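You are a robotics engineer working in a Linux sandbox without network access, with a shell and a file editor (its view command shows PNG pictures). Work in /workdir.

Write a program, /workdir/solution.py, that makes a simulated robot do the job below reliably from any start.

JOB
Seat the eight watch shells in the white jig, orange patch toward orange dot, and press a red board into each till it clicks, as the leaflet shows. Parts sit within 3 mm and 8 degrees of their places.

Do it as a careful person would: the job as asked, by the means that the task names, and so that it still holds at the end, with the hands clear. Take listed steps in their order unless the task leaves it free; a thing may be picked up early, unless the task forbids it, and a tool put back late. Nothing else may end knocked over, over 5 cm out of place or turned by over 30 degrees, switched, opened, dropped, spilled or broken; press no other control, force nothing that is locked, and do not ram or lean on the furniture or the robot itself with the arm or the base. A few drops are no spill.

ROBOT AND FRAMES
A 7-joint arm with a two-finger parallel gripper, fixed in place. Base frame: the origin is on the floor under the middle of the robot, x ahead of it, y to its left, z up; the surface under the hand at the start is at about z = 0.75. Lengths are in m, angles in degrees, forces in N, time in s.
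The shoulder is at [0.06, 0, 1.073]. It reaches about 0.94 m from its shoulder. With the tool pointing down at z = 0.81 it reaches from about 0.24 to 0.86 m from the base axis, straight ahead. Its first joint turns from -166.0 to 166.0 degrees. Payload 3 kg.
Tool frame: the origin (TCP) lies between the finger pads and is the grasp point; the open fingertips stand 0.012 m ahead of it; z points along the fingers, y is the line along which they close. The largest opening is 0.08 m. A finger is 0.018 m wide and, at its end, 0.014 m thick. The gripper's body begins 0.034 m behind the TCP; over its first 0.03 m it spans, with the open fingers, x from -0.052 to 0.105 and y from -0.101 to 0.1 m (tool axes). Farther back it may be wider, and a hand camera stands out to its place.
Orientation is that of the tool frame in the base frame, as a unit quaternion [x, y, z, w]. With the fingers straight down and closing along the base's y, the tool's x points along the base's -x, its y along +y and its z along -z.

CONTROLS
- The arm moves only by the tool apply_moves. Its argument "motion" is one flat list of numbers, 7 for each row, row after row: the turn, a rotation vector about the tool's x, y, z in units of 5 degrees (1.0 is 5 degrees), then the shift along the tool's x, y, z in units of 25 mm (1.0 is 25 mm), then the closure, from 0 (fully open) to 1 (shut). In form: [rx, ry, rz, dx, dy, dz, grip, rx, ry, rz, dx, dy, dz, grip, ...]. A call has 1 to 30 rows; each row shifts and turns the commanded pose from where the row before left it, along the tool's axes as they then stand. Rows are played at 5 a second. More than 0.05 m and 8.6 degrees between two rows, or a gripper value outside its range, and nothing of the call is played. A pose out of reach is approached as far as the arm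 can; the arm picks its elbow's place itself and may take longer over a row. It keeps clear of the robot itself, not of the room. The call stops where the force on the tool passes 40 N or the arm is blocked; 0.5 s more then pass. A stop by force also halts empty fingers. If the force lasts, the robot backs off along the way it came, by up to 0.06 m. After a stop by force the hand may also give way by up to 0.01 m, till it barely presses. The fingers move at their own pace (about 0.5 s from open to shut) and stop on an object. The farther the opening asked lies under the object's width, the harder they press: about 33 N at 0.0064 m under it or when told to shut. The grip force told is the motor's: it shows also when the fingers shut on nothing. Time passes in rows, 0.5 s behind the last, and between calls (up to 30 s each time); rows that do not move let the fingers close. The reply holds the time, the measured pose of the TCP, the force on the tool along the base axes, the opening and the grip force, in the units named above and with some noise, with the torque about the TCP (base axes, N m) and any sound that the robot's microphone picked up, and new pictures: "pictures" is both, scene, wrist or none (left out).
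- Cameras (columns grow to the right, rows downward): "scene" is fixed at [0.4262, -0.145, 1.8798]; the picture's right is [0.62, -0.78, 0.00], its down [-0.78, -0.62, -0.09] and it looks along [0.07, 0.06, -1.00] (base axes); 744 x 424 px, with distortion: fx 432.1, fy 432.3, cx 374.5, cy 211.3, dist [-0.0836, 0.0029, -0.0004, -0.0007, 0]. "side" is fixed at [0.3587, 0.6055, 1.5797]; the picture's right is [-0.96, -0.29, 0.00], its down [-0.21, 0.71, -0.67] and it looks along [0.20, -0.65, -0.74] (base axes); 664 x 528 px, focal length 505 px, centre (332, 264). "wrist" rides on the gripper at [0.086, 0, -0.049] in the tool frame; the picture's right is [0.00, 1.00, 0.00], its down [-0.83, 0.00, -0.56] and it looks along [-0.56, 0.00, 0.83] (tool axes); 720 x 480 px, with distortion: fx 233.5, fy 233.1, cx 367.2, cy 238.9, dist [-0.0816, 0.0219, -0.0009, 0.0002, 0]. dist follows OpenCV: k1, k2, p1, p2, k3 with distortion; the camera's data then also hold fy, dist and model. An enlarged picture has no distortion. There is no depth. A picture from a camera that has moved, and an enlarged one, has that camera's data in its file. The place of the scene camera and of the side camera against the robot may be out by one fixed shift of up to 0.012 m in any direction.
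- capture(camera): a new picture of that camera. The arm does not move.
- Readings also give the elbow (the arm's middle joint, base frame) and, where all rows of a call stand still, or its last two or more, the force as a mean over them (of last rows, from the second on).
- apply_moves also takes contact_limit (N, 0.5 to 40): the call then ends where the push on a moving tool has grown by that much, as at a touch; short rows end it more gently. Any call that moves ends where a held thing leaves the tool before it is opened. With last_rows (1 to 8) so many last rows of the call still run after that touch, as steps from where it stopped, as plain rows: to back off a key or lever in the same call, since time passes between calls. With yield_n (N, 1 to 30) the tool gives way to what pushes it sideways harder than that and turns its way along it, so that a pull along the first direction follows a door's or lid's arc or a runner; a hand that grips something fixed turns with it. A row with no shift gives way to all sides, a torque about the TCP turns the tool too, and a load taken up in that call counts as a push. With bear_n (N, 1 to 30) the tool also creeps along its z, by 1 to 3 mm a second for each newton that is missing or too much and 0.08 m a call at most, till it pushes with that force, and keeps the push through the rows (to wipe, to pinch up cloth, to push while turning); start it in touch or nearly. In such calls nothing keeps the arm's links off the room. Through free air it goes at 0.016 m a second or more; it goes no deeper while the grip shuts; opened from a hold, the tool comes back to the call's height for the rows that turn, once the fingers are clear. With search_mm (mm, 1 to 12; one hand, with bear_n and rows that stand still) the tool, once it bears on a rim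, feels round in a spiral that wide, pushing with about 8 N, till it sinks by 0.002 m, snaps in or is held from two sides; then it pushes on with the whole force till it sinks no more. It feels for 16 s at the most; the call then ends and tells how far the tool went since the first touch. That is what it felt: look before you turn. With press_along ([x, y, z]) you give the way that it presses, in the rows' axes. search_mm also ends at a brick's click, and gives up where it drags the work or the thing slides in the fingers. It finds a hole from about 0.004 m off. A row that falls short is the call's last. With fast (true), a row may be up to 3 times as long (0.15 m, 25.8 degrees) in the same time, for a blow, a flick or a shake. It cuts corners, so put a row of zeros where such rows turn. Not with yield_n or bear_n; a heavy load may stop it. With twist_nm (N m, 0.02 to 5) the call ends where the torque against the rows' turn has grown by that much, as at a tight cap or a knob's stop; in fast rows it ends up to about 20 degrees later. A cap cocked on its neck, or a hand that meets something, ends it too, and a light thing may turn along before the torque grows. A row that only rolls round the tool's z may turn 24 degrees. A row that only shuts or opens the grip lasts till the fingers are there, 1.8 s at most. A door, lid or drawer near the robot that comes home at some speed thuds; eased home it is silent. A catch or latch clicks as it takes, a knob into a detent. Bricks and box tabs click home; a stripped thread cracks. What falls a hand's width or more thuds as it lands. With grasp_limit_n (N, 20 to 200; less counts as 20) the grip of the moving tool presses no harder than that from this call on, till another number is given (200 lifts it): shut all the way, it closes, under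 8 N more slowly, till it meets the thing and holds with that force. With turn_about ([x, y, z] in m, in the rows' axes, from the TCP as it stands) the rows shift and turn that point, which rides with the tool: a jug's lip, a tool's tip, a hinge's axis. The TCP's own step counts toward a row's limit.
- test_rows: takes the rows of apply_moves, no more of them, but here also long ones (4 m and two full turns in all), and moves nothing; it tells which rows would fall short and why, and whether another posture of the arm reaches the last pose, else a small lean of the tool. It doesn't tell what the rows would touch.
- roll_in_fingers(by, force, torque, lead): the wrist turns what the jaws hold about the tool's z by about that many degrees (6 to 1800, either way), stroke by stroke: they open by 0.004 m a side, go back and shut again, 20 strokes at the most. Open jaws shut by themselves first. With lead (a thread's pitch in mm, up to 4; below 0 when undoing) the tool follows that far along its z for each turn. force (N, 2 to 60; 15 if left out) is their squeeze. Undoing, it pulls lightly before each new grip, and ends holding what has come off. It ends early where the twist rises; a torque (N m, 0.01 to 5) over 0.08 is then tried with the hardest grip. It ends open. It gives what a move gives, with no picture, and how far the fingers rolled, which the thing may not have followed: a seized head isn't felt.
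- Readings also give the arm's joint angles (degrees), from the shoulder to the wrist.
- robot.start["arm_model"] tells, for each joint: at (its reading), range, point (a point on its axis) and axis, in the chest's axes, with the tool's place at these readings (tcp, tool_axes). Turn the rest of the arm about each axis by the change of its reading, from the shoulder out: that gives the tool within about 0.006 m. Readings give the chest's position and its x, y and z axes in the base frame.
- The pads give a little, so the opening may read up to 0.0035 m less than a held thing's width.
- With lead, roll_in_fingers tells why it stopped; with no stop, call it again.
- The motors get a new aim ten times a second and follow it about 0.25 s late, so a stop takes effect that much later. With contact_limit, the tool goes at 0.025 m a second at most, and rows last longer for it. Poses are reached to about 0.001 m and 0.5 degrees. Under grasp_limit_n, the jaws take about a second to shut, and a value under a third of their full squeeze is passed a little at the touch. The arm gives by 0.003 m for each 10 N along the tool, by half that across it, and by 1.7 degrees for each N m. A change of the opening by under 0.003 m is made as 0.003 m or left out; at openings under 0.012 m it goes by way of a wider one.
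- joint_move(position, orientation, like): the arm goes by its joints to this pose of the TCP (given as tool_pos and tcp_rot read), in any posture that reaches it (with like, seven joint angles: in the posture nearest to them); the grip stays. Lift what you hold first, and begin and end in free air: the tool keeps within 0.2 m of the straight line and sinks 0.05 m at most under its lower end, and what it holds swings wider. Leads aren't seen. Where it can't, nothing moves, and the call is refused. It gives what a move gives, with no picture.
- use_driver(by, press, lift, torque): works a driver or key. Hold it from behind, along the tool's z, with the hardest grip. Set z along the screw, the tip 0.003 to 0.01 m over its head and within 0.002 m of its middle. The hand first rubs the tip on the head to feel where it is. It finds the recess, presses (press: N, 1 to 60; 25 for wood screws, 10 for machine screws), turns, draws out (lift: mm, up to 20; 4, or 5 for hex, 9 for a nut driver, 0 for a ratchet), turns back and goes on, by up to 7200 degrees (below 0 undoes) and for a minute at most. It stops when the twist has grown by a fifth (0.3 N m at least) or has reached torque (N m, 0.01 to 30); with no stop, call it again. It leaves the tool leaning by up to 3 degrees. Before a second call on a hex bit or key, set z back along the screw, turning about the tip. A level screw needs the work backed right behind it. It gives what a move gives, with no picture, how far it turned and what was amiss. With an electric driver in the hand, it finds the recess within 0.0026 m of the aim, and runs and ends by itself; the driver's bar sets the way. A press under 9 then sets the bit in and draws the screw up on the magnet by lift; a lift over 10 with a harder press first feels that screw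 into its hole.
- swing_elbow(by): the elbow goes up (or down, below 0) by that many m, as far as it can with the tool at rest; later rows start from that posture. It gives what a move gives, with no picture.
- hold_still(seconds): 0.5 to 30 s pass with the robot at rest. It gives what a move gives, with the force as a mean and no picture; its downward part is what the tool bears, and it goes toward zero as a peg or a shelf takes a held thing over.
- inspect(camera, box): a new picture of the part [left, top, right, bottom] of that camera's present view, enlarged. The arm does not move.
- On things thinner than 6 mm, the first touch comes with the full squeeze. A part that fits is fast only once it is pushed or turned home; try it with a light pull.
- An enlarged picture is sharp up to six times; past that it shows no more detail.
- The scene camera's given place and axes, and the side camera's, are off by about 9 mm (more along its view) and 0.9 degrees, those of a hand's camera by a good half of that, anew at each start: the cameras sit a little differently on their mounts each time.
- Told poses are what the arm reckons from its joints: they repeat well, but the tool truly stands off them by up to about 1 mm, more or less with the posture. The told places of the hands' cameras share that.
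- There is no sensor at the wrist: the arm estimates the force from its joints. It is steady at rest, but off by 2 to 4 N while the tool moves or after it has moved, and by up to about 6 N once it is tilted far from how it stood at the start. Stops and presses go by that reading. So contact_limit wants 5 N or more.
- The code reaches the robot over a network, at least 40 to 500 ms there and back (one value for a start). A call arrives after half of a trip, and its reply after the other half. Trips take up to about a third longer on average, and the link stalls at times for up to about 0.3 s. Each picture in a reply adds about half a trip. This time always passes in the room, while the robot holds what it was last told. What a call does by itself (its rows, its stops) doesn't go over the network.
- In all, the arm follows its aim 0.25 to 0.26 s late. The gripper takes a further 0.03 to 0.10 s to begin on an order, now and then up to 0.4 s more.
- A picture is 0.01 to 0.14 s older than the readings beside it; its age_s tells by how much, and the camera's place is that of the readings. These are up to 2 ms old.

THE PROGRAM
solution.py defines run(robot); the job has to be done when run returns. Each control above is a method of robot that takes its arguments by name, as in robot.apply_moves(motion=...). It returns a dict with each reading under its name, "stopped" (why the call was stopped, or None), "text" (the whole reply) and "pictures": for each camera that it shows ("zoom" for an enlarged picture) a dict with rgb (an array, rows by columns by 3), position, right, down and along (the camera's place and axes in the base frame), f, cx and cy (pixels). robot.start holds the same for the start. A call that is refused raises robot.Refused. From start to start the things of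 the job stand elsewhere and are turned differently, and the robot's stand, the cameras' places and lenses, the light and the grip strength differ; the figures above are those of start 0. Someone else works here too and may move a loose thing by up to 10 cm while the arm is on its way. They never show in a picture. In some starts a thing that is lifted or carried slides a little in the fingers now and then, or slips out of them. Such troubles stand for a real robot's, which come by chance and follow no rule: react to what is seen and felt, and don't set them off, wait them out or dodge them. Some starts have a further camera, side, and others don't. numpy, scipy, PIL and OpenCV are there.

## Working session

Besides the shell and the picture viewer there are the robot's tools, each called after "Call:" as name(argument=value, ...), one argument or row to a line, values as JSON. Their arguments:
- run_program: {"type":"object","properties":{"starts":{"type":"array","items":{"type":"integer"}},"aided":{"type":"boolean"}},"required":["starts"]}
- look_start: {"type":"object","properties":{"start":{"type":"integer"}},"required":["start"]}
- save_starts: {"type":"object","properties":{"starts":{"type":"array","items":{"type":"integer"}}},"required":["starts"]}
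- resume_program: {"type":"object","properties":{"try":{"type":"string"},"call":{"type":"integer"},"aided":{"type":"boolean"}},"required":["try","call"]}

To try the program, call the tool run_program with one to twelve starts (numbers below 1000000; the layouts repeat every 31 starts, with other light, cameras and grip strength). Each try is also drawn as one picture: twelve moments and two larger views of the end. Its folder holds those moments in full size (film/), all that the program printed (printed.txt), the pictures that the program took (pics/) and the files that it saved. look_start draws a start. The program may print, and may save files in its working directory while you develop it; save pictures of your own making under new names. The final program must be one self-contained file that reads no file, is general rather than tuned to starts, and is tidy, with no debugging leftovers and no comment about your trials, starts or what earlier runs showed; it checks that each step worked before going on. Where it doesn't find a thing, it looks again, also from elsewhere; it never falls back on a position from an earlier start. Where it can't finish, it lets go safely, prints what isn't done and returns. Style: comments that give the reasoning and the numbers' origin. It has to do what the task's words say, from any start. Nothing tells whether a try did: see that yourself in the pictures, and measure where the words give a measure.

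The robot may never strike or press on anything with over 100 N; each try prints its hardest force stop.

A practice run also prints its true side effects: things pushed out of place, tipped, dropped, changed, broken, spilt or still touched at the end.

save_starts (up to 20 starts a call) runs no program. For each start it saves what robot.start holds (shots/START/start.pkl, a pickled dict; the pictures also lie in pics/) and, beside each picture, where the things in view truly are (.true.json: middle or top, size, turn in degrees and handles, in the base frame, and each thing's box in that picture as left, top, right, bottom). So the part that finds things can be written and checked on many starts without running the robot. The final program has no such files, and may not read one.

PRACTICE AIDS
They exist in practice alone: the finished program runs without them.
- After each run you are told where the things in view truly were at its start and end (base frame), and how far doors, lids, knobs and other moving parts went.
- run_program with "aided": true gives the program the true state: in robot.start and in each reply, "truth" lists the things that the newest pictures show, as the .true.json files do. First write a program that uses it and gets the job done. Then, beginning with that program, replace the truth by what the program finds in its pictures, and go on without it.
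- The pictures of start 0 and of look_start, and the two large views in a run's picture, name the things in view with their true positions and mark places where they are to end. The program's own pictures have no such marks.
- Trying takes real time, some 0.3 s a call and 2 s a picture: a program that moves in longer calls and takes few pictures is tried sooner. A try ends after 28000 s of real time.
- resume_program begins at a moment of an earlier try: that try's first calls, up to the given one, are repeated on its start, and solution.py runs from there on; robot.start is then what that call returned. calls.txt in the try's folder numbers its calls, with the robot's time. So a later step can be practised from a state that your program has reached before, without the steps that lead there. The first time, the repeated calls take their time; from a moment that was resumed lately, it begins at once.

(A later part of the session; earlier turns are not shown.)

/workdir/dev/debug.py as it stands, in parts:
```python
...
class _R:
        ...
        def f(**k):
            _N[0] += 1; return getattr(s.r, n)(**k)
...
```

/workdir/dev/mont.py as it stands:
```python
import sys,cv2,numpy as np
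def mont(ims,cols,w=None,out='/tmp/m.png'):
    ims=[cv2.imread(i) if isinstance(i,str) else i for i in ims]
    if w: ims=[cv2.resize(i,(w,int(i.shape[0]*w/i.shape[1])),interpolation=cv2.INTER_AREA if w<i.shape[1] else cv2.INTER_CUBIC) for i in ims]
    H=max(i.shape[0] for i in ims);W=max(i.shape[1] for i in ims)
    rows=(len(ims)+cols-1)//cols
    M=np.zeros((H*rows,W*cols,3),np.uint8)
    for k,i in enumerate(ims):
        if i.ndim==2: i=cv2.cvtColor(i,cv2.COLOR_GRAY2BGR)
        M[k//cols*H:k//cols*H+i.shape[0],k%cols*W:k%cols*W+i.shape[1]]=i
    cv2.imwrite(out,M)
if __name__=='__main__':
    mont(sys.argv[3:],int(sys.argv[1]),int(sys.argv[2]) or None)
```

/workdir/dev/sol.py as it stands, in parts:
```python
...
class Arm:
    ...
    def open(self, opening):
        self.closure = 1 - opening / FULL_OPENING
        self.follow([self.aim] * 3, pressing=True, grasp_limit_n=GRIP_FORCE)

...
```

Call:
run_program(
  starts=[0,2,3,4,5,6,7,8,9,10,11,12],
)

```text
start 0: the program ran to its end; ended at 1226 s after 762 calls; force stops 0; side effects: none; picture: runs/011_start0/film.png
truly, at the start (base frame, m): bare watch shell middle [0.496, 0.304, 0.759], turned -56.0 degrees; bare watch shell middle [0.529, 0.237, 0.759], turned -63.0 degrees; bare watch shell middle [0.546, 0.329, 0.759], turned 106.0 degrees; bare watch shell middle [0.579, 0.263, 0.759], turned -66.0 degrees; bare watch shell middle [0.596, 0.354, 0.759], turned -74.0 degrees; bare watch shell middle [0.629, 0.288, 0.759], turned 120.0 degrees; bare watch shell middle [0.646, 0.379, 0.759], turned -65.0 degrees; bare watch shell middle [0.679, 0.313, 0.759], turned -54.0 degrees; red watch board middle [0.505, -0.211, 0.765], turned -50.0 degrees; red watch board middle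 [0.659, -0.528, 0.761], turned 76.0 degrees; red watch board middle [0.708, -0.456, 0.766], turned -17.0 degrees; red watch board middle [0.58, -0.423, 0.771], turned 114.0 degrees; red watch board middle [0.639, -0.185, 0.775], turned 157.0 degrees; red watch board middle [0.552, -0.523, 0.761], turned 18.0 degrees; red watch board middle [0.739, -0.09, 0.761], turned 39.0 degrees; red watch board middle [0.746, -0.268, 0.763], turned 145.0 degrees
truly, at the end (base frame, m): bare watch shell middle [0.575, -0.011, 0.771], turned -90.0 degrees; bare watch shell middle [0.576, -0.081, 0.771], turned -90.0 degrees; bare watch shell middle [0.575, 0.058, 0.771], turned -90.0 degrees; bare watch shell middle [0.646, -0.081, 0.771], turned -90.0 degrees; bare watch shell middle [0.575, -0.152, 0.771], turned -90.0 degrees; bare watch shell middle [0.645, -0.151, 0.771], turned -90.0 degrees; bare watch shell middle [0.645, 0.058, 0.771], turned -91.0 degrees; bare watch shell middle [0.646, -0.012, 0.771], turned -90.0 degrees; red watch board middle [0.491, -0.201, 0.751], turned 27.0 degrees; red watch board middle [0.638, -0.159, 0.781], turned -90.0 degrees; red watch board middle [0.567, -0.019, 0.781], turned -91.0 degrees; red watch board middle [0.568, -0.089, 0.781], turned -91.0 degrees; red watch board middle [0.638, -0.02, 0.781], turned -90.0 degrees; red watch board middle [0.638, 0.05, 0.781], turned -89.0 degrees; red watch board middle [0.568, 0.05, 0.781], turned -90.0 degrees; red watch board middle [0.638, -0.089, 0.781], turned -90.0 degrees
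Not done: board in nest 8
real 754 cpu 38 troubles 10

start 2: the program ran to its end; ended at 3230 s after 1720 calls; force stops 0; side effects: none; picture: runs/011_start2/film.png
truly, at the start (base frame, m): bare watch shell middle [0.492, 0.37, 0.759], turned -68.0 degrees; bare watch shell middle [0.511, 0.299, 0.759], turned -75.0 degrees; bare watch shell middle [0.546, 0.384, 0.759], turned 94.0 degrees; bare watch shell middle [0.566, 0.313, 0.759], turned -77.0 degrees; bare watch shell middle [0.601, 0.399, 0.759], turned -86.0 degrees; bare watch shell middle [0.62, 0.328, 0.759], turned 109.0 degrees; bare watch shell middle [0.655, 0.413, 0.759], turned -77.0 degrees; bare watch shell middle [0.674, 0.342, 0.759], turned -65.0 degrees; red watch board middle [0.807, -0.421, 0.761], turned 76.0 degrees; red watch board middle [0.529, -0.073, 0.761], turned -155.0 degrees; red watch board middle [0.643, -0.136, 0.762], turned -37.0 degrees; red watch board middle [0.728, -0.165, 0.763], turned -32.0 degrees; red watch board middle [0.558, 0.033, 0.767], turned 30.0 degrees; red watch board middle [0.52, -0.235, 0.761], turned 53.0 degrees; red watch board middle [0.697, -0.328, 0.765], turned -21.0 degrees; red watch board middle [0.676, -0.008, 0.773], turned 157.0 degrees
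truly, at the end (base frame, m): bare watch shell middle [0.492, 0.37, 0.759], turned -68.0 degrees; bare watch shell middle [0.511, 0.299, 0.759], turned -75.0 degrees; bare watch shell middle [0.546, 0.384, 0.759], turned 94.0 degrees; bare watch shell middle [0.566, 0.313, 0.759], turned -77.0 degrees; bare watch shell middle [0.601, 0.399, 0.759], turned -86.0 degrees; bare watch shell middle [0.62, 0.328, 0.759], turned 109.0 degrees; bare watch shell middle [0.655, 0.413, 0.759], turned -77.0 degrees; bare watch shell middle [0.674, 0.342, 0.759], turned -65.0 degrees; red watch board middle [0.807, -0.421, 0.761], turned 76.0 degrees; red watch board middle [0.529, -0.073, 0.761], turned -155.0 degrees; red watch board middle [0.643, -0.136, 0.762], turned -37.0 degrees; red watch board middle [0.728, -0.165, 0.763], turned -32.0 degrees; red watch board middle [0.558, 0.033, 0.767], turned 30.0 degrees; red watch board middle [0.52, -0.235, 0.761], turned 53.0 degrees; red watch board middle [0.697, -0.328, 0.765], turned -21.0 degrees; red watch board middle [0.688, -0.006, 0.773], turned 152.0 degrees
Not done: shell in nest 1, board in nest 1, shell in nest 2, shell in nest 3, shell in nest 4, shell in nest 5, shell in nest 6, shell in nest 7, shell in nest 8, board in nest 2, board in nest 3, board in nest 4, board in nest 5, board in nest 6, board in nest 7, board in nest 8
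real 1680 cpu 161 troubles 30

start 3: the program ran to its end; ended at 2946 s after 1574 calls; force stops 0; side effects: none; picture: runs/011_start3/film.png
truly, at the start (base frame, m): bare watch shell middle [0.206, 0.678, 0.759], turned -28.0 degrees; bare watch shell middle [0.266, 0.635, 0.759], turned -35.0 degrees; bare watch shell middle [0.238, 0.724, 0.759], turned 133.0 degrees; bare watch shell middle [0.298, 0.68, 0.759], turned -38.0 degrees; bare watch shell middle [0.271, 0.769, 0.759], turned -47.0 degrees; bare watch shell middle [0.331, 0.726, 0.759], turned 148.0 degrees; bare watch shell middle [0.304, 0.814, 0.759], turned -37.0 degrees; bare watch shell middle [0.364, 0.771, 0.759], turned -26.0 degrees; red watch board middle [0.604, 0.549, 0.761], turned 104.0 degrees; red watch board middle [0.714, 0.053, 0.762], turned -97.0 degrees; red watch board middle [0.91, 0.215, 0.773], turned -101.0 degrees; red watch board middle [0.626, 0.473, 0.774], turned 145.0 degrees; red watch board middle [0.593, 0.276, 0.761], turned -166.0 degrees; red watch board middle [0.665, 0.115, 0.762], turned 127.0 degrees; red watch board middle [0.629, 0.361, 0.773], turned -179.0 degrees; red watch board middle [0.794, 0.298, 0.765], turned 13.0 degrees
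truly, at the end (base frame, m): bare watch shell middle [0.206, 0.678, 0.759], turned -28.0 degrees; bare watch shell middle [0.266, 0.635, 0.759], turned -35.0 degrees; bare watch shell middle [0.238, 0.724, 0.759], turned 133.0 degrees; bare watch shell middle [0.298, 0.68, 0.759], turned -38.0 degrees; bare watch shell middle [0.271, 0.769, 0.759], turned -47.0 degrees; bare watch shell middle [0.331, 0.726, 0.759], turned 148.0 degrees; bare watch shell middle [0.304, 0.814, 0.759], turned -37.0 degrees; bare watch shell middle [0.364, 0.771, 0.759], turned -26.0 degrees; red watch board middle [0.604, 0.549, 0.761], turned 104.0 degrees; red watch board middle [0.714, 0.053, 0.762], turned -97.0 degrees; red watch board middle [0.91, 0.215, 0.773], turned -101.0 degrees; red watch board middle [0.63, 0.474, 0.772], turned 133.0 degrees; red watch board middle [0.593, 0.276, 0.761], turned -166.0 degrees; red watch board middle [0.665, 0.115, 0.762], turned 127.0 degrees; red watch board middle [0.508, 0.288, 0.761], turned -45.0 degrees; red watch board middle [0.794, 0.298, 0.765], turned 13.0 degrees
Not done: shell in nest 1, board in nest 1, shell in nest 2, shell in nest 3, shell in nest 4, shell in nest 5, shell in nest 6, shell in nest 7, shell in nest 8, board in nest 2, board in nest 3, board in nest 4, board in nest 5, board in nest 6, board in nest 7, board in nest 8
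real 1547 cpu 129 troubles 32

start 4: the program ran to its end; ended at 1174 s after 703 calls; force stops 0; side effects: none; picture: runs/011_start4/film.png
truly, at the start (base frame, m): bare watch shell middle [0.449, 0.336, 0.759], turned -70.0 degrees; bare watch shell middle [0.465, 0.264, 0.759], turned -77.0 degrees; bare watch shell middle [0.504, 0.348, 0.759], turned 92.0 degrees; bare watch shell middle [0.52, 0.276, 0.759], turned -80.0 degrees; bare watch shell middle [0.559, 0.36, 0.759], turned -88.0 degrees; bare watch shell middle [0.575, 0.288, 0.759], turned 106.0 degrees; bare watch shell middle [0.613, 0.373, 0.759], turned -79.0 degrees; bare watch shell middle [0.629, 0.3, 0.759], turned -68.0 degrees; red watch board middle [0.422, -0.235, 0.762], turned -67.0 degrees; red watch board middle [0.451, -0.448, 0.765], turned 81.0 degrees; red watch board middle [0.41, -0.314, 0.767], turned -132.0 degrees; red watch board middle [0.533, -0.069, 0.773], turned -54.0 degrees; red watch board middle [0.581, -0.468, 0.761], turned -12.0 degrees; red watch board middle [0.529, -0.335, 0.767], turned 19.0 degrees; red watch board middle [0.719, -0.079, 0.761], turned -38.0 degrees; red watch board middle [0.632, -0.191, 0.761], turned 95.0 degrees
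truly, at the end (base frame, m): bare watch shell middle [0.576, 0.108, 0.771], turned -90.0 degrees; bare watch shell middle [0.576, -0.102, 0.771], turned -90.0 degrees; bare watch shell middle [0.645, 0.037, 0.771], turned -90.0 degrees; bare watch shell middle [0.646, -0.102, 0.771], turned -90.0 degrees; bare watch shell middle [0.576, -0.032, 0.771], turned -90.0 degrees; bare watch shell middle [0.646, -0.032, 0.771], turned -90.0 degrees; bare watch shell middle [0.575, 0.038, 0.771], turned -90.0 degrees; bare watch shell middle [0.645, 0.108, 0.771], turned -90.0 degrees; red watch board middle [0.568, 0.1, 0.781], turned -90.0 degrees; red watch board middle [0.638, 0.101, 0.781], turned -90.0 degrees; red watch board middle [0.568, -0.11, 0.781], turned -90.0 degrees; red watch board middle [0.638, -0.04, 0.781], turned -91.0 degrees; red watch board middle [0.568, -0.04, 0.781], turned -90.0 degrees; red watch board middle [0.638, -0.11, 0.781], turned -90.0 degrees; red watch board middle [0.568, 0.03, 0.781], turned -92.0 degrees; red watch board middle [0.637, 0.03, 0.781], turned -90.0 degrees
All eight shells are seated, and each board has clicked home.
real 740 cpu 33 troubles 3

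start 5: the program ran to its end; ended at 1166 s after 648 calls; force stops 0; side effects: none; picture: runs/011_start5/film.png
truly, at the start (base frame, m): bare watch shell middle [0.643, 0.394, 0.759], turned -84.0 degrees; bare watch shell middle [0.641, 0.32, 0.759], turned -91.0 degrees; bare watch shell middle [0.699, 0.393, 0.759], turned 78.0 degrees; bare watch shell middle [0.697, 0.319, 0.759], turned -94.0 degrees; bare watch shell middle [0.755, 0.391, 0.759], turned -103.0 degrees; bare watch shell middle [0.753, 0.317, 0.759], turned 92.0 degrees; bare watch shell middle [0.811, 0.389, 0.759], turned -93.0 degrees; bare watch shell middle [0.809, 0.315, 0.759], turned -82.0 degrees; red watch board middle [0.611, -0.168, 0.767], turned -105.0 degrees; red watch board middle [0.528, -0.423, 0.762], turned -136.0 degrees; red watch board middle [0.502, 0.004, 0.761], turned 112.0 degrees; red watch board middle [0.66, -0.466, 0.763], turned -87.0 degrees; red watch board middle [0.674, -0.324, 0.767], turned 130.0 degrees; red watch board middle [0.702, -0.103, 0.765], turned 57.0 degrees; red watch board middle [0.84, -0.438, 0.761], turned 158.0 degrees; red watch board middle [0.746, -0.235, 0.762], turned 108.0 degrees
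truly, at the end (base frame, m): bare watch shell middle [0.646, 0.108, 0.771], turned -90.0 degrees; bare watch shell middle [0.646, -0.101, 0.771], turned -90.0 degrees; bare watch shell middle [0.645, -0.032, 0.771], turned -91.0 degrees; bare watch shell middle [0.575, 0.108, 0.771], turned -90.0 degrees; bare watch shell middle [0.576, 0.039, 0.771], turned -90.0 degrees; bare watch shell middle [0.645, 0.038, 0.771], turned -90.0 degrees; bare watch shell middle [0.575, -0.102, 0.771], turned -90.0 degrees; bare watch shell middle [0.574, -0.031, 0.771], turned -90.0 degrees; red watch board middle [0.637, 0.03, 0.781], turned -90.0 degrees; red watch board middle [0.638, -0.04, 0.781], turned -90.0 degrees; red watch board middle [0.567, 0.101, 0.781], turned -90.0 degrees; red watch board middle [0.567, -0.039, 0.781], turned -89.0 degrees; red watch board middle [0.638, -0.109, 0.781], turned -90.0 degrees; red watch board middle [0.638, 0.101, 0.781], turned -90.0 degrees; red watch board middle [0.568, -0.109, 0.781], turned -90.0 degrees; red watch board middle [0.568, 0.031, 0.781], turned -90.0 degrees
All eight shells are seated, and each board has clicked home.
real 729 cpu 24 troubles 1

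start 6: the program ran to its end; ended at 1138 s after 691 calls; force stops 0; side effects: none; picture: runs/011_start6/film.png
truly, at the start (base frame, m): bare watch shell middle [0.469, 0.48, 0.759], turned -98.0 degrees; bare watch shell middle [0.449, 0.409, 0.759], turned -105.0 degrees; bare watch shell middle [0.523, 0.465, 0.759], turned 64.0 degrees; bare watch shell middle [0.503, 0.393, 0.759], turned -108.0 degrees; bare watch shell middle [0.577, 0.45, 0.759], turned -117.0 degrees; bare watch shell middle [0.557, 0.378, 0.759], turned 78.0 degrees; bare watch shell middle [0.631, 0.434, 0.759], turned -107.0 degrees; bare watch shell middle [0.611, 0.363, 0.759], turned -96.0 degrees; red watch board middle [0.476, -0.093, 0.761], turned 173.0 degrees; red watch board middle [0.58, -0.42, 0.761], turned 79.0 degrees; red watch board middle [0.678, -0.274, 0.768], turned -129.0 degrees; red watch board middle [0.686, -0.373, 0.762], turned 143.0 degrees; red watch board middle [0.721, -0.024, 0.761], turned -158.0 degrees; red watch board middle [0.557, -0.133, 0.762], turned 63.0 degrees; red watch board middle [0.772, -0.419, 0.761], turned -90.0 degrees; red watch board middle [0.632, -0.094, 0.772], turned -120.0 degrees
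truly, at the end (base frame, m): bare watch shell middle [0.575, 0.018, 0.771], turned -90.0 degrees; bare watch shell middle [0.575, 0.089, 0.771], turned -90.0 degrees; bare watch shell middle [0.645, 0.088, 0.771], turned -90.0 degrees; bare watch shell middle [0.576, 0.158, 0.771], turned -90.0 degrees; bare watch shell middle [0.576, -0.052, 0.771], turned -90.0 degrees; bare watch shell middle [0.646, 0.159, 0.771], turned -90.0 degrees; bare watch shell middle [0.645, -0.053, 0.771], turned -90.0 degrees; bare watch shell middle [0.645, 0.017, 0.771], turned -90.0 degrees; red watch board middle [0.638, -0.06, 0.781], turned -90.0 degrees; red watch board middle [0.638, 0.151, 0.781], turned -90.0 degrees; red watch board middle [0.568, 0.15, 0.781], turned -90.0 degrees; red watch board middle [0.637, 0.01, 0.781], turned -90.0 degrees; red watch board middle [0.568, 0.081, 0.781], turned -90.0 degrees; red watch board middle [0.568, 0.011, 0.781], turned -90.0 degrees; red watch board middle [0.568, -0.06, 0.781], turned -90.0 degrees; red watch board middle [0.637, 0.081, 0.781], turned -91.0 degrees
All eight shells are seated, and each board has clicked home.
real 711 cpu 26 troubles 1

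start 7: the program ran to its end; ended at 1176 s after 622 calls; force stops 0; side effects: none; picture: runs/011_start7/film.png
truly, at the start (base frame, m): bare watch shell middle [0.484, 0.579, 0.759], turned -97.0 degrees; bare watch shell middle [0.465, 0.507, 0.759], turned -104.0 degrees; bare watch shell middle [0.538, 0.564, 0.759], turned 65.0 degrees; bare watch shell middle [0.519, 0.493, 0.759], turned -107.0 degrees; bare watch shell middle [0.592, 0.55, 0.759], turned -116.0 degrees; bare watch shell middle [0.574, 0.479, 0.759], turned 79.0 degrees; bare watch shell middle [0.647, 0.536, 0.759], turned -106.0 degrees; bare watch shell middle [0.628, 0.464, 0.759], turned -95.0 degrees; red watch board middle [0.492, -0.028, 0.761], turned -43.0 degrees; red watch board middle [0.822, -0.214, 0.761], turned 91.0 degrees; red watch board middle [0.827, -0.125, 0.761], turned -100.0 degrees; red watch board middle [0.759, 0.07, 0.761], turned 68.0 degrees; red watch board middle [0.514, -0.221, 0.768], turned -39.0 degrees; red watch board middle [0.742, -0.079, 0.762], turned -109.0 degrees; red watch board middle [0.718, 0.176, 0.761], turned 61.0 degrees; red watch board middle [0.635, -0.119, 0.765], turned -173.0 degrees
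truly, at the end (base frame, m): bare watch shell middle [0.645, 0.047, 0.771], turned -90.0 degrees; bare watch shell middle [0.576, 0.187, 0.771], turned -90.0 degrees; bare watch shell middle [0.645, 0.187, 0.771], turned -90.0 degrees; bare watch shell middle [0.576, 0.119, 0.771], turned -90.0 degrees; bare watch shell middle [0.574, 0.049, 0.771], turned -90.0 degrees; bare watch shell middle [0.645, 0.259, 0.771], turned -90.0 degrees; bare watch shell middle [0.575, 0.259, 0.771], turned -90.0 degrees; bare watch shell middle [0.645, 0.119, 0.771], turned -90.0 degrees; red watch board middle [0.637, 0.04, 0.781], turned -90.0 degrees; red watch board middle [0.637, 0.111, 0.781], turned -90.0 degrees; red watch board middle [0.568, 0.111, 0.781], turned -90.0 degrees; red watch board middle [0.567, 0.041, 0.781], turned -90.0 degrees; red watch board middle [0.567, 0.251, 0.781], turned -91.0 degrees; red watch board middle [0.637, 0.18, 0.781], turned -90.0 degrees; red watch board middle [0.637, 0.251, 0.781], turned -90.0 degrees; red watch board middle [0.568, 0.18, 0.781], turned -90.0 degrees
All eight shells are seated, and each board has clicked home.
real 727 cpu 24 troubles 1

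start 8: the program ran to its end; ended at 2876 s after 1628 calls; force stops 0; side effects: none; picture: runs/011_start8/film.png
truly, at the start (base frame, m): bare watch shell middle [0.55, 0.358, 0.759], turned -81.0 degrees; bare watch shell middle [0.553, 0.284, 0.759], turned -88.0 degrees; bare watch shell middle [0.606, 0.36, 0.759], turned 81.0 degrees; bare watch shell middle [0.609, 0.286, 0.759], turned -90.0 degrees; bare watch shell middle [0.662, 0.362, 0.759], turned -99.0 degrees; bare watch shell middle [0.665, 0.288, 0.759], turned 96.0 degrees; bare watch shell middle [0.718, 0.364, 0.759], turned -89.0 degrees; bare watch shell middle [0.721, 0.29, 0.759], turned -78.0 degrees; red watch board middle [0.693, -0.094, 0.772], turned 7.0 degrees; red watch board middle [0.727, -0.163, 0.761], turned -106.0 degrees; red watch board middle [0.636, -0.02, 0.774], turned -4.0 degrees; red watch board middle [0.639, -0.25, 0.773], turned 154.0 degrees; red watch board middle [0.698, -0.406, 0.762], turned 105.0 degrees; red watch board middle [0.893, -0.271, 0.761], turned 153.0 degrees; red watch board middle [0.543, -0.135, 0.761], turned 38.0 degrees; red watch board middle [0.781, -0.035, 0.761], turned -91.0 degrees
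truly, at the end (base frame, m): bare watch shell middle [0.55, 0.358, 0.759], turned -81.0 degrees; bare watch shell middle [0.553, 0.284, 0.759], turned -88.0 degrees; bare watch shell middle [0.606, 0.36, 0.759], turned 81.0 degrees; bare watch shell middle [0.609, 0.286, 0.759], turned -90.0 degrees; bare watch shell middle [0.662, 0.362, 0.759], turned -99.0 degrees; bare watch shell middle [0.665, 0.288, 0.759], turned 96.0 degrees; bare watch shell middle [0.718, 0.364, 0.759], turned -89.0 degrees; bare watch shell middle [0.721, 0.29, 0.759], turned -78.0 degrees; red watch board middle [0.469, -0.346, 0.761], turned -135.0 degrees; red watch board middle [0.727, -0.163, 0.761], turned -106.0 degrees; red watch board middle [0.634, -0.023, 0.774], turned 0.0 degrees; red watch board middle [0.639, -0.25, 0.773], turned 154.0 degrees; red watch board middle [0.698, -0.406, 0.762], turned 105.0 degrees; red watch board middle [0.893, -0.271, 0.761], turned 153.0 degrees; red watch board middle [0.543, -0.135, 0.761], turned 38.0 degrees; red watch board middle [0.781, -0.035, 0.761], turned -91.0 degrees
Not done: shell in nest 1, board in nest 1, shell in nest 2, shell in nest 3, shell in nest 4, shell in nest 5, shell in nest 6, shell in nest 7, shell in nest 8, board in nest 2, board in nest 3, board in nest 4, board in nest 5, board in nest 6, board in nest 7, board in nest 8
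real 1544 cpu 139 troubles 39

start 9: the program ran to its end; ended at 1142 s after 607 calls; force stops 1, the hardest at 92 N; side effects: none; picture: runs/011_start9/film.png
truly, at the start (base frame, m): bare watch shell middle [0.471, 0.497, 0.759], turned -55.0 degrees; bare watch shell middle [0.505, 0.431, 0.759], turned -62.0 degrees; bare watch shell middle [0.52, 0.522, 0.759], turned 107.0 degrees; bare watch shell middle [0.554, 0.457, 0.759], turned -65.0 degrees; bare watch shell middle [0.57, 0.548, 0.759], turned -73.0 degrees; bare watch shell middle [0.604, 0.482, 0.759], turned 121.0 degrees; bare watch shell middle [0.62, 0.574, 0.759], turned -64.0 degrees; bare watch shell middle [0.654, 0.508, 0.759], turned -53.0 degrees; red watch board middle [0.733, 0.013, 0.761], turned -128.0 degrees; red watch board middle [0.824, -0.178, 0.769], turned -63.0 degrees; red watch board middle [0.632, -0.132, 0.771], turned -25.0 degrees; red watch board middle [0.644, -0.292, 0.763], turned -94.0 degrees; red watch board middle [0.724, 0.2, 0.761], turned 130.0 degrees; red watch board middle [0.457, -0.033, 0.761], turned 46.0 degrees; red watch board middle [0.46, -0.246, 0.761], turned -89.0 degrees; red watch board middle [0.467, -0.141, 0.761], turned 165.0 degrees
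truly, at the end (base frame, m): bare watch shell middle [0.646, 0.118, 0.771], turned -90.0 degrees; bare watch shell middle [0.645, 0.258, 0.771], turned -90.0 degrees; bare watch shell middle [0.645, 0.188, 0.771], turned -90.0 degrees; bare watch shell middle [0.575, 0.259, 0.771], turned -90.0 degrees; bare watch shell middle [0.575, 0.189, 0.771], turned -90.0 degrees; bare watch shell middle [0.646, 0.048, 0.771], turned -90.0 degrees; bare watch shell middle [0.576, 0.049, 0.771], turned -90.0 degrees; bare watch shell middle [0.575, 0.118, 0.771], turned -90.0 degrees; red watch board middle [0.638, 0.11, 0.781], turned -90.0 degrees; red watch board middle [0.568, 0.041, 0.781], turned -90.0 degrees; red watch board middle [0.638, 0.04, 0.781], turned -90.0 degrees; red watch board middle [0.638, 0.25, 0.781], turned -90.0 degrees; red watch board middle [0.568, 0.111, 0.781], turned -90.0 degrees; red watch board middle [0.567, 0.251, 0.781], turned -90.0 degrees; red watch board middle [0.637, 0.18, 0.781], turned -90.0 degrees; red watch board middle [0.568, 0.181, 0.781], turned -90.0 degrees
All eight shells are seated, and each board has clicked home.
real 726 cpu 22 troubles 1

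start 10: the program ran to its end; ended at 1334 s after 743 calls; force stops 0; side effects: none; picture: runs/011_start10/film.png
truly, at the start (base frame, m): bare watch shell middle [0.533, 0.548, 0.759], turned -95.0 degrees; bare watch shell middle [0.516, 0.476, 0.759], turned -102.0 degrees; bare watch shell middle [0.587, 0.536, 0.759], turned 67.0 degrees; bare watch shell middle [0.571, 0.464, 0.759], turned -105.0 degrees; bare watch shell middle [0.642, 0.524, 0.759], turned -114.0 degrees; bare watch shell middle [0.626, 0.451, 0.759], turned 81.0 degrees; bare watch shell middle [0.697, 0.511, 0.759], turned -104.0 degrees; bare watch shell middle [0.68, 0.439, 0.759], turned -93.0 degrees; red watch board middle [0.732, -0.219, 0.769], turned -21.0 degrees; red watch board middle [0.441, -0.172, 0.761], turned -19.0 degrees; red watch board middle [0.717, 0.127, 0.761], turned -166.0 degrees; red watch board middle [0.675, -0.3, 0.767], turned -82.0 degrees; red watch board middle [0.706, 0.195, 0.765], turned 6.0 degrees; red watch board middle [0.837, -0.211, 0.764], turned -79.0 degrees; red watch board middle [0.64, 0.0, 0.773], turned 27.0 degrees; red watch board middle [0.465, -0.092, 0.761], turned 67.0 degrees
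truly, at the end (base frame, m): bare watch shell middle [0.645, 0.048, 0.771], turned -90.0 degrees; bare watch shell middle [0.576, 0.118, 0.771], turned -90.0 degrees; bare watch shell middle [0.645, 0.259, 0.771], turned -90.0 degrees; bare watch shell middle [0.576, 0.258, 0.771], turned -90.0 degrees; bare watch shell middle [0.576, 0.048, 0.771], turned -90.0 degrees; bare watch shell middle [0.645, 0.188, 0.771], turned -90.0 degrees; bare watch shell middle [0.576, 0.188, 0.771], turned -90.0 degrees; bare watch shell middle [0.645, 0.118, 0.771], turned -90.0 degrees; red watch board middle [0.638, 0.11, 0.781], turned -90.0 degrees; red watch board middle [0.568, 0.25, 0.781], turned -90.0 degrees; red watch board middle [0.568, 0.18, 0.781], turned -90.0 degrees; red watch board middle [0.637, 0.04, 0.781], turned -90.0 degrees; red watch board middle [0.638, 0.251, 0.781], turned -90.0 degrees; red watch board middle [0.568, 0.111, 0.781], turned -90.0 degrees; red watch board middle [0.637, 0.18, 0.781], turned -90.0 degrees; red watch board middle [0.568, 0.04, 0.781], turned -90.0 degrees
All eight shells are seated, and each board has clicked home.
real 807 cpu 36 troubles 7

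start 11: the program ran to its end; ended at 1064 s after 583 calls; force stops 0; side effects: none; picture: runs/011_start11/film.png
truly, at the start (base frame, m): bare watch shell middle [0.551, 0.344, 0.759], turned -79.0 degrees; bare watch shell middle [0.555, 0.27, 0.759], turned -86.0 degrees; bare watch shell middle [0.606, 0.348, 0.759], turned 83.0 degrees; bare watch shell middle [0.611, 0.274, 0.759], turned -89.0 degrees; bare watch shell middle [0.662, 0.351, 0.759], turned -97.0 degrees; bare watch shell middle [0.667, 0.277, 0.759], turned 97.0 degrees; bare watch shell middle [0.718, 0.355, 0.759], turned -88.0 degrees; bare watch shell middle [0.723, 0.281, 0.759], turned -77.0 degrees; red watch board middle [0.614, -0.374, 0.769], turned 1.0 degrees; red watch board middle [0.719, -0.462, 0.761], turned 144.0 degrees; red watch board middle [0.852, -0.325, 0.761], turned 74.0 degrees; red watch board middle [0.513, -0.124, 0.767], turned -93.0 degrees; red watch board middle [0.779, -0.319, 0.767], turned 105.0 degrees; red watch board middle [0.444, -0.17, 0.761], turned 29.0 degrees; red watch board middle [0.673, -0.212, 0.773], turned -147.0 degrees; red watch board middle [0.524, -0.37, 0.767], turned 124.0 degrees
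truly, at the end (base frame, m): bare watch shell middle [0.644, 0.108, 0.771], turned -90.0 degrees; bare watch shell middle [0.575, 0.108, 0.771], turned -90.0 degrees; bare watch shell middle [0.645, -0.032, 0.771], turned -90.0 degrees; bare watch shell middle [0.575, 0.039, 0.771], turned -90.0 degrees; bare watch shell middle [0.576, -0.102, 0.771], turned -90.0 degrees; bare watch shell middle [0.645, 0.038, 0.771], turned -90.0 degrees; bare watch shell middle [0.576, -0.031, 0.771], turned -90.0 degrees; bare watch shell middle [0.646, -0.102, 0.771], turned -90.0 degrees; red watch board middle [0.638, -0.11, 0.781], turned -90.0 degrees; red watch board middle [0.638, 0.031, 0.781], turned -90.0 degrees; red watch board middle [0.568, -0.109, 0.781], turned -90.0 degrees; red watch board middle [0.637, 0.101, 0.781], turned -90.0 degrees; red watch board middle [0.568, -0.039, 0.781], turned -90.0 degrees; red watch board middle [0.567, 0.1, 0.781], turned -90.0 degrees; red watch board middle [0.638, -0.04, 0.781], turned -90.0 degrees; red watch board middle [0.567, 0.031, 0.781], turned -90.0 degrees
All eight shells are seated, and each board has clicked home.
real 655 cpu 21 troubles 1

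start 12: the program ran to its end; ended at 2956 s after 1646 calls; force stops 0; side effects: none; picture: runs/011_start12/film.png
truly, at the start (base frame, m): bare watch shell middle [0.454, 0.31, 0.759], turned -86.0 degrees; bare watch shell middle [0.449, 0.236, 0.759], turned -93.0 degrees; bare watch shell middle [0.51, 0.306, 0.759], turned 76.0 degrees; bare watch shell middle [0.505, 0.232, 0.759], turned -96.0 degrees; bare watch shell middle [0.566, 0.303, 0.759], turned -104.0 degrees; bare watch shell middle [0.561, 0.229, 0.759], turned 90.0 degrees; bare watch shell middle [0.622, 0.299, 0.759], turned -95.0 degrees; bare watch shell middle [0.617, 0.226, 0.759], turned -84.0 degrees; red watch board middle [0.482, -0.362, 0.761], turned -91.0 degrees; red watch board middle [0.586, -0.11, 0.773], turned -169.0 degrees; red watch board middle [0.45, -0.058, 0.761], turned -41.0 degrees; red watch board middle [0.739, -0.496, 0.761], turned 3.0 degrees; red watch board middle [0.639, -0.499, 0.762], turned -23.0 degrees; red watch board middle [0.854, -0.324, 0.761], turned -171.0 degrees; red watch board middle [0.828, -0.389, 0.761], turned 75.0 degrees; red watch board middle [0.696, -0.337, 0.773], turned 123.0 degrees
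truly, at the end (base frame, m): bare watch shell middle [0.454, 0.31, 0.759], turned -86.0 degrees; bare watch shell middle [0.449, 0.236, 0.759], turned -93.0 degrees; bare watch shell middle [0.51, 0.306, 0.759], turned 76.0 degrees; bare watch shell middle [0.505, 0.232, 0.759], turned -96.0 degrees; bare watch shell middle [0.566, 0.303, 0.759], turned -104.0 degrees; bare watch shell middle [0.561, 0.229, 0.759], turned 90.0 degrees; bare watch shell middle [0.622, 0.299, 0.759], turned -95.0 degrees; bare watch shell middle [0.617, 0.226, 0.759], turned -84.0 degrees; red watch board middle [0.482, -0.362, 0.761], turned -91.0 degrees; red watch board middle [0.584, -0.108, 0.773], turned 174.0 degrees; red watch board middle [0.45, -0.058, 0.761], turned -41.0 degrees; red watch board middle [0.739, -0.496, 0.761], turned 3.0 degrees; red watch board middle [0.639, -0.499, 0.762], turned -23.0 degrees; red watch board middle [0.854, -0.324, 0.761], turned -171.0 degrees; red watch board middle [0.828, -0.389, 0.761], turned 75.0 degrees; red watch board middle [0.696, -0.337, 0.773], turned 123.0 degrees
Not done: shell in nest 1, board in nest 1, shell in nest 2, shell in nest 3, shell in nest 4, shell in nest 5, shell in nest 6, shell in nest 7, shell in nest 8, board in nest 2, board in nest 3, board in nest 4, board in nest 5, board in nest 6, board in nest 7, board in nest 8
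real 1556 cpu 143 troubles 33
```

```bash
cd /workdir && for s in 0 2 3 4 5 6 7 8 9 10 11 12; do echo "== $s"; grep -A1 -E '^(Trouble|While)' runs/011_start$s/log.txt | grep -v '^--' | paste - - | sed 's/ *\^^^^//' | cut -c1-130 | head -$([ $s = 0 -o $s = 10 ] && echo 7 || echo 4); done; grep -B6 -A5 -m1 '^Trouble' runs/011_start9/log.txt | cut -c1-330
```

```text
== 0
Trouble: row 1 steps farther than a row can; nothing moved.	 at #68
While freeing the hand: the arm doesn't get to its place.	 at #71
Trouble: the arm doesn't get to its place.	 at #156
Trouble: the shell is no longer where it was.	 at #372
Trouble: the hand touched something on its way to the board.	 at #655
Trouble: stopped in row 3: the held thing left the tool; the commanded pose is now the measured one.	 at #675
Trouble: no loose board is to be seen.	 at #689
== 2
Trouble: stopped in row 2: the held thing left the tool; the commanded pose is now the measured one.	 at #74
Trouble: stopped in row 2: the held thing left the tool; the commanded pose is now the measured one.	 at #128
Trouble: stopped in row 2: the held thing left the tool; the commanded pose is now the measured one.	 at #186
Trouble: stopped in row 2: the held thing left the tool; the commanded pose is now the measured one.	 at #238
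== 3
Trouble: stopped in row 1: the held thing left the tool; the commanded pose is now the measured one.	 at #90
Trouble: stopped in row 1: the held thing left the tool; the commanded pose is now the measured one.	 at #144
Trouble: stopped in row 2: the held thing left the tool; the commanded pose is now the measured one.	 at #193
Trouble: stopped in row 2: the held thing left the tool; the commanded pose is now the measured one.	 at #246
== 4
Trouble: stopped in row 20: the held thing left the tool; the commanded pose is now the measured one.	 at #113
Trouble: stopped in row 21: the held thing left the tool; the commanded pose is now the measured one.	 at #175
Trouble: the hand touched something on its way to the shell.	 at #307
== 5
Trouble: the hand touched something on its way to the board.	 at #64
== 6
Trouble: the shell is no longer where it was.	 at #209
== 7
Trouble: stopped in row 19: the held thing left the tool; the commanded pose is now the measured one.	 at #164
== 8
Trouble: stopped in row 2: the held thing left the tool; the commanded pose is now the measured one.	 at #68
Trouble: stopped in row 2: the held thing left the tool; the commanded pose is now the measured one.	 at #125
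Trouble: stopped in row 2: the held thing left the tool; the commanded pose is now the measured one.	 at #178
While freeing the hand: stopped in row 1: the held thing left the tool; the commanded pose is now the measured one.	 at #179
== 9
Trouble: the board doesn't go in as it is held.	 at #428
== 10
Trouble: stopped in row 4: the held thing left the tool; the commanded pose is now the measured one.	 at #112
Trouble: stopped in row 4: the held thing left the tool; the commanded pose is now the measured one.	 at #448
Trouble: stopped in row 4: the held thing left the tool; the commanded pose is now the measured one.	 at #474
Trouble: stopped in row 20: the held thing left the tool; the commanded pose is now the measured one.	 at #537
Trouble: row 1 steps farther than a row can; nothing moved.	 at #556
While freeing the hand: the arm doesn't get to its place.	 at #559
Trouble: stopped in row 16: the held thing left the tool; the commanded pose is now the measured one.	 at #683
== 11
Trouble: stopped in row 4: the held thing left the tool; the commanded pose is now the measured one.	 at #433
== 12
Trouble: the arm doesn't get to its place.	 at #68
While freeing the hand: stopped in row 3: the held thing left the tool; the commanded pose is now the measured one.	 at #69
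Trouble: stopped in row 2: the held thing left the tool; the commanded pose is now the measured one.	 at #121
Trouble: stopped in row 3: the held thing left the tool; the commanded pose is now the measured one.	 at #173
 788.8 #423    look_again shell: [576.4 187.5 766.1] yaw -89.8 tilt 0.3 share 0.97 | vs guess [ 0.1 -0.   0.2] yaw -0.0 tilt 0.1
 788.8 #423    find_seat vs nest [0.  0.8 5.3] yaw 0.0 tilt 0.0[43.3, 23.3, -28.9, 128.6, 39.4, 35.9, 72.6]
 791.2 #425    look_again board: [576.2 186.6 784.3] yaw -89.6 tilt 0.2 share 0.86 | vs guess [ 0.1 -0.1  0. ] yaw 0.1 tilt 0.3
 795.8 #427    follow stopped=stopped in row 7: the force on the tool passed its limit at 92 N (the readings are from after the stop); the commanded pose is now the measured one heard=None F [0.2, -0.5, -0.2] at [0.5778, 0.1592, 0.7944] j [41.2, 30.4, -23.7, 125.5, 45.4, 32.4, 69.4]
 795.8 #427    feel left [ 0.9 -0.8  2.1] F [0.2, -0.5, -0.2] stopped in row 7: the force on the tool passed its limit at 92 N (the readings are from after the stop); the commanded pose is now the measured one
 795.8 #428    look_again board: None share 0.31 | vs guess 
Trouble: the board doesn't go in as it is held.
      ^^^^ at #428
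 798.3 #430    look_again board: [579.4 191.3 812.3] yaw -96.3 tilt 18.0 share 0.78 | vs guess [-5.1  2.7  8.9] yaw -6.6 tilt 18.1
 798.3 #430 set_aside > ASIDE
 804.4 #433    look_again board: [709.9 353.1 780.5] yaw -90.0 tilt 0.2 share 0.81 | vs guess [-0.2 -0.3  0.2] yaw -0.2 tilt 0.3
 809.7 #435    feel left [-0.3 -0.2  0.2] F [0.6, 0.3, 1.2] 
```

```bash
cd /workdir && for s in 2 3 8 12; do echo "== $s"; grep -B4 -m2 '^Trouble' runs/011_start$s/log.txt | grep -v SURVEY | cut -c1-260; done; sed -n '64,76p' runs/011_start2/calls.txt
```

```text
== 2
 120.1 #68    look_again board: [680.5 -17.  762.3] yaw 156.3 tilt 4.5 share 0.69 | vs guess [-0.3  0.3 -0.4] yaw -0.3 tilt 1.8
 126.6 #71    feel left [-0.3 -0.6  1.2] F [-0.9, -0.4, 4.0] 
 131.4 #74    follow stopped=stopped in row 2: the held thing left the tool; the commanded pose is now the measured one heard=None F [-1.1, -0.4, 0.0] at [0.6551, -0.0081, 0.7995] j [-14.7, 34.2, 13.0, 114.5, -3.2, 34.9, -157.0]
Trouble: stopped in row 2: the held thing left the tool; the commanded pose is now the measured one.
--
 218.9 #121    look_again board: [680.5 -16.3 761.7] yaw 155.8 tilt 4.8 share 0.71 | vs guess [-0.2  0.7 -0.7] yaw -0.3 tilt 2.0
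 226.9 #125    feel left [-0.1 -0.4  1.2] F [-0.7, 0.6, 4.0] 
 231.6 #128    follow stopped=stopped in row 2: the held thing left the tool; the commanded pose is now the measured one heard=None F [-0.8, -0.2, 0.4] at [0.655, -0.0068, 0.7997] j [-13.8, 36.2, 11.9, 109.3, 2.1, 44.1, -162.3]
Trouble: stopped in row 2: the held thing left the tool; the commanded pose is now the measured one.
== 3
 146.0 #80    set_aside [507.6 299.  750.2] yaw -45.1 tilt 0.4
 155.5 #84    look_again board: [627.6 463.4 762.6] yaw 145.2 tilt 3.8 share 0.74 | vs guess [0.1 0.8 0.2] yaw -0.0 tilt 0.9
 160.0 #86    feel left [-0.1 -0.1  0.3] F [1.0, -2.9, 1.8] 
 165.7 #90    follow stopped=stopped in row 1: the held thing left the tool; the commanded pose is now the measured one heard=None F [-0.4, -1.4, 1.0] at [0.6059, 0.4763, 0.7968] j [30.7, 51.0, 12.4, 84.8, -11.3, 42.3, -98.2]
Trouble: stopped in row 1: the held thing left the tool; the commanded pose is now the measured one.
--
 253.5 #138    look_again board: [628.3 463.4 763. ] yaw 138.9 tilt 5.0 share 0.77 | vs guess [-0.1  0.5 -0.1] yaw -0.2 tilt 0.8
 257.9 #140    feel left [ 0.3 -0.6  0.2] F [-0.4, -0.4, 0.4] 
 263.5 #144    follow stopped=stopped in row 1: the held thing left the tool; the commanded pose is now the measured one heard=None F [0.5, -1.1, -0.1] at [0.6043, 0.4827, 0.7977] j [31.1, 50.5, 12.0, 86.4, -10.0, 38.7, -93.2]
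Trouble: stopped in row 1: the held thing left the tool; the commanded pose is now the measured one.
== 8
 111.7 #63    look_again board: [685.2 -86.3 761.7] yaw 6.7 tilt 1.0 share 0.76 | vs guess [-0.2  0.7 -0.3] yaw -0.0 tilt 0.2
 116.0 #65    feel left [0.4 0.6 0.9] F [-2.7, 0.4, 3.7] 
 120.7 #68    follow stopped=stopped in row 2: the held thing left the tool; the commanded pose is now the measured one heard=None F [-0.7, -0.9, -0.3] at [0.7142, -0.0831, 0.7975] j [8.4, 42.9, -16.7, 100.3, 16.0, 39.4, -23.1]
Trouble: stopped in row 2: the held thing left the tool; the commanded pose is now the measured one.
--
 211.5 #120    look_again board: [684.9 -86.4 761.8] yaw 6.0 tilt 0.8 share 0.74 | vs guess [-0.2  0.1 -0.6] yaw -0.1 tilt 0.2
 215.8 #122    feel left [-0.2  0.4  0.4] F [-1.9, 1.1, 2.0] 
 220.6 #125    follow stopped=stopped in row 2: the held thing left the tool; the commanded pose is now the measured one heard=None F [-0.9, 0.4, 1.0] at [0.7132, -0.0841, 0.7956] j [-0.5, 41.5, -7.2, 101.3, 7.1, 37.2, -17.7]
Trouble: stopped in row 2: the held thing left the tool; the commanded pose is now the measured one.
== 12
 100.8 #59    look_at shell near [0.455 0.308 0.756]: [454.1 309.  754.1] yaw -86.2 tilt 0.5 share 0.99
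 109.9 #62    look_again board: [ 594.3 -116.9  761.2] yaw -168.8 tilt 3.3 share 0.70 | vs guess [ 0.6  0.3 -0.2] yaw -0.3 tilt 0.6
 114.6 #64    feel left [ 0.7  0.2 -0.9] F [0.7, -0.9, -1.3] 
Trouble: the arm doesn't get to its place.
--
 203.8 #115    look_again board: [ 594.1 -116.4  761.4] yaw -170.5 tilt 3.0 share 0.69 | vs guess [ 0.4  0.3 -0.2] yaw -0.1 tilt 0.7
 208.7 #117    feel left [-0.3  0.  -0.1] F [-0.2, -0.2, -2.0] 
 214.1 #121    follow stopped=stopped in row 2: the held thing left the tool; the commanded pose is now the measured one heard=None F [-0.3, -0.7, -2.3] at [0.5666, -0.1223, 0.8126] j [-6.6, 22.5, -1.8, 135.9, 60.7, 9.7, 104.0]
Trouble: stopped in row 2: the held thing left the tool; the commanded pose is now the measured one.
64 111.2 s apply_moves
65 117.8 s apply_moves
66 118.6 s apply_moves
67 120.1 s swing_elbow
68 120.2 s inspect
69 122.4 s apply_moves
70 123.8 s apply_moves
71 126.6 s apply_moves
72 128.4 s apply_moves
73 130.3 s apply_moves
74 131.4 s apply_moves
75 132.8 s apply_moves
76 134.4 s apply_moves
```

```bash
cd /workdir && cat > dev/pc.py <<'EOF'
import sys,glob; sys.path.insert(0,'/workdir/dev')
from mont import mont
def pics(run):
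    "call number -> picture file"
    fs=sorted([f for f in glob.glob(run+'/pics/*.png') if not f.split('/')[-1].startswith('000_')],key=lambda f:int(f.split('/')[-1].split('_')[0]))
    cs=[int(l.split()[0]) for l in open(run+'/calls.txt') if l.split()[-1] in('inspect','capture')]
    cs=cs[len(cs)-len(fs):]
    return dict(zip(cs,fs))
def R(n):
    n,_,s=str(n).partition('.')
    return glob.glob('/workdir/runs/%03d_start%s'%(int(n),s or '*'))[0]
if __name__=='__main__':
    L=[]
    for a in sys.argv[1:]:
        if '.' in a: P=pics(R(a))
        else: L.append(P[max(c for c in P if c<=int(a))])
    mont(L,min(3,len(L)),560)
EOF
python3 dev/pc.py 11.9 423 425 428 430 11.2 74 11.3 90 11.8 68 11.12 66
```

```text
(no output)
```

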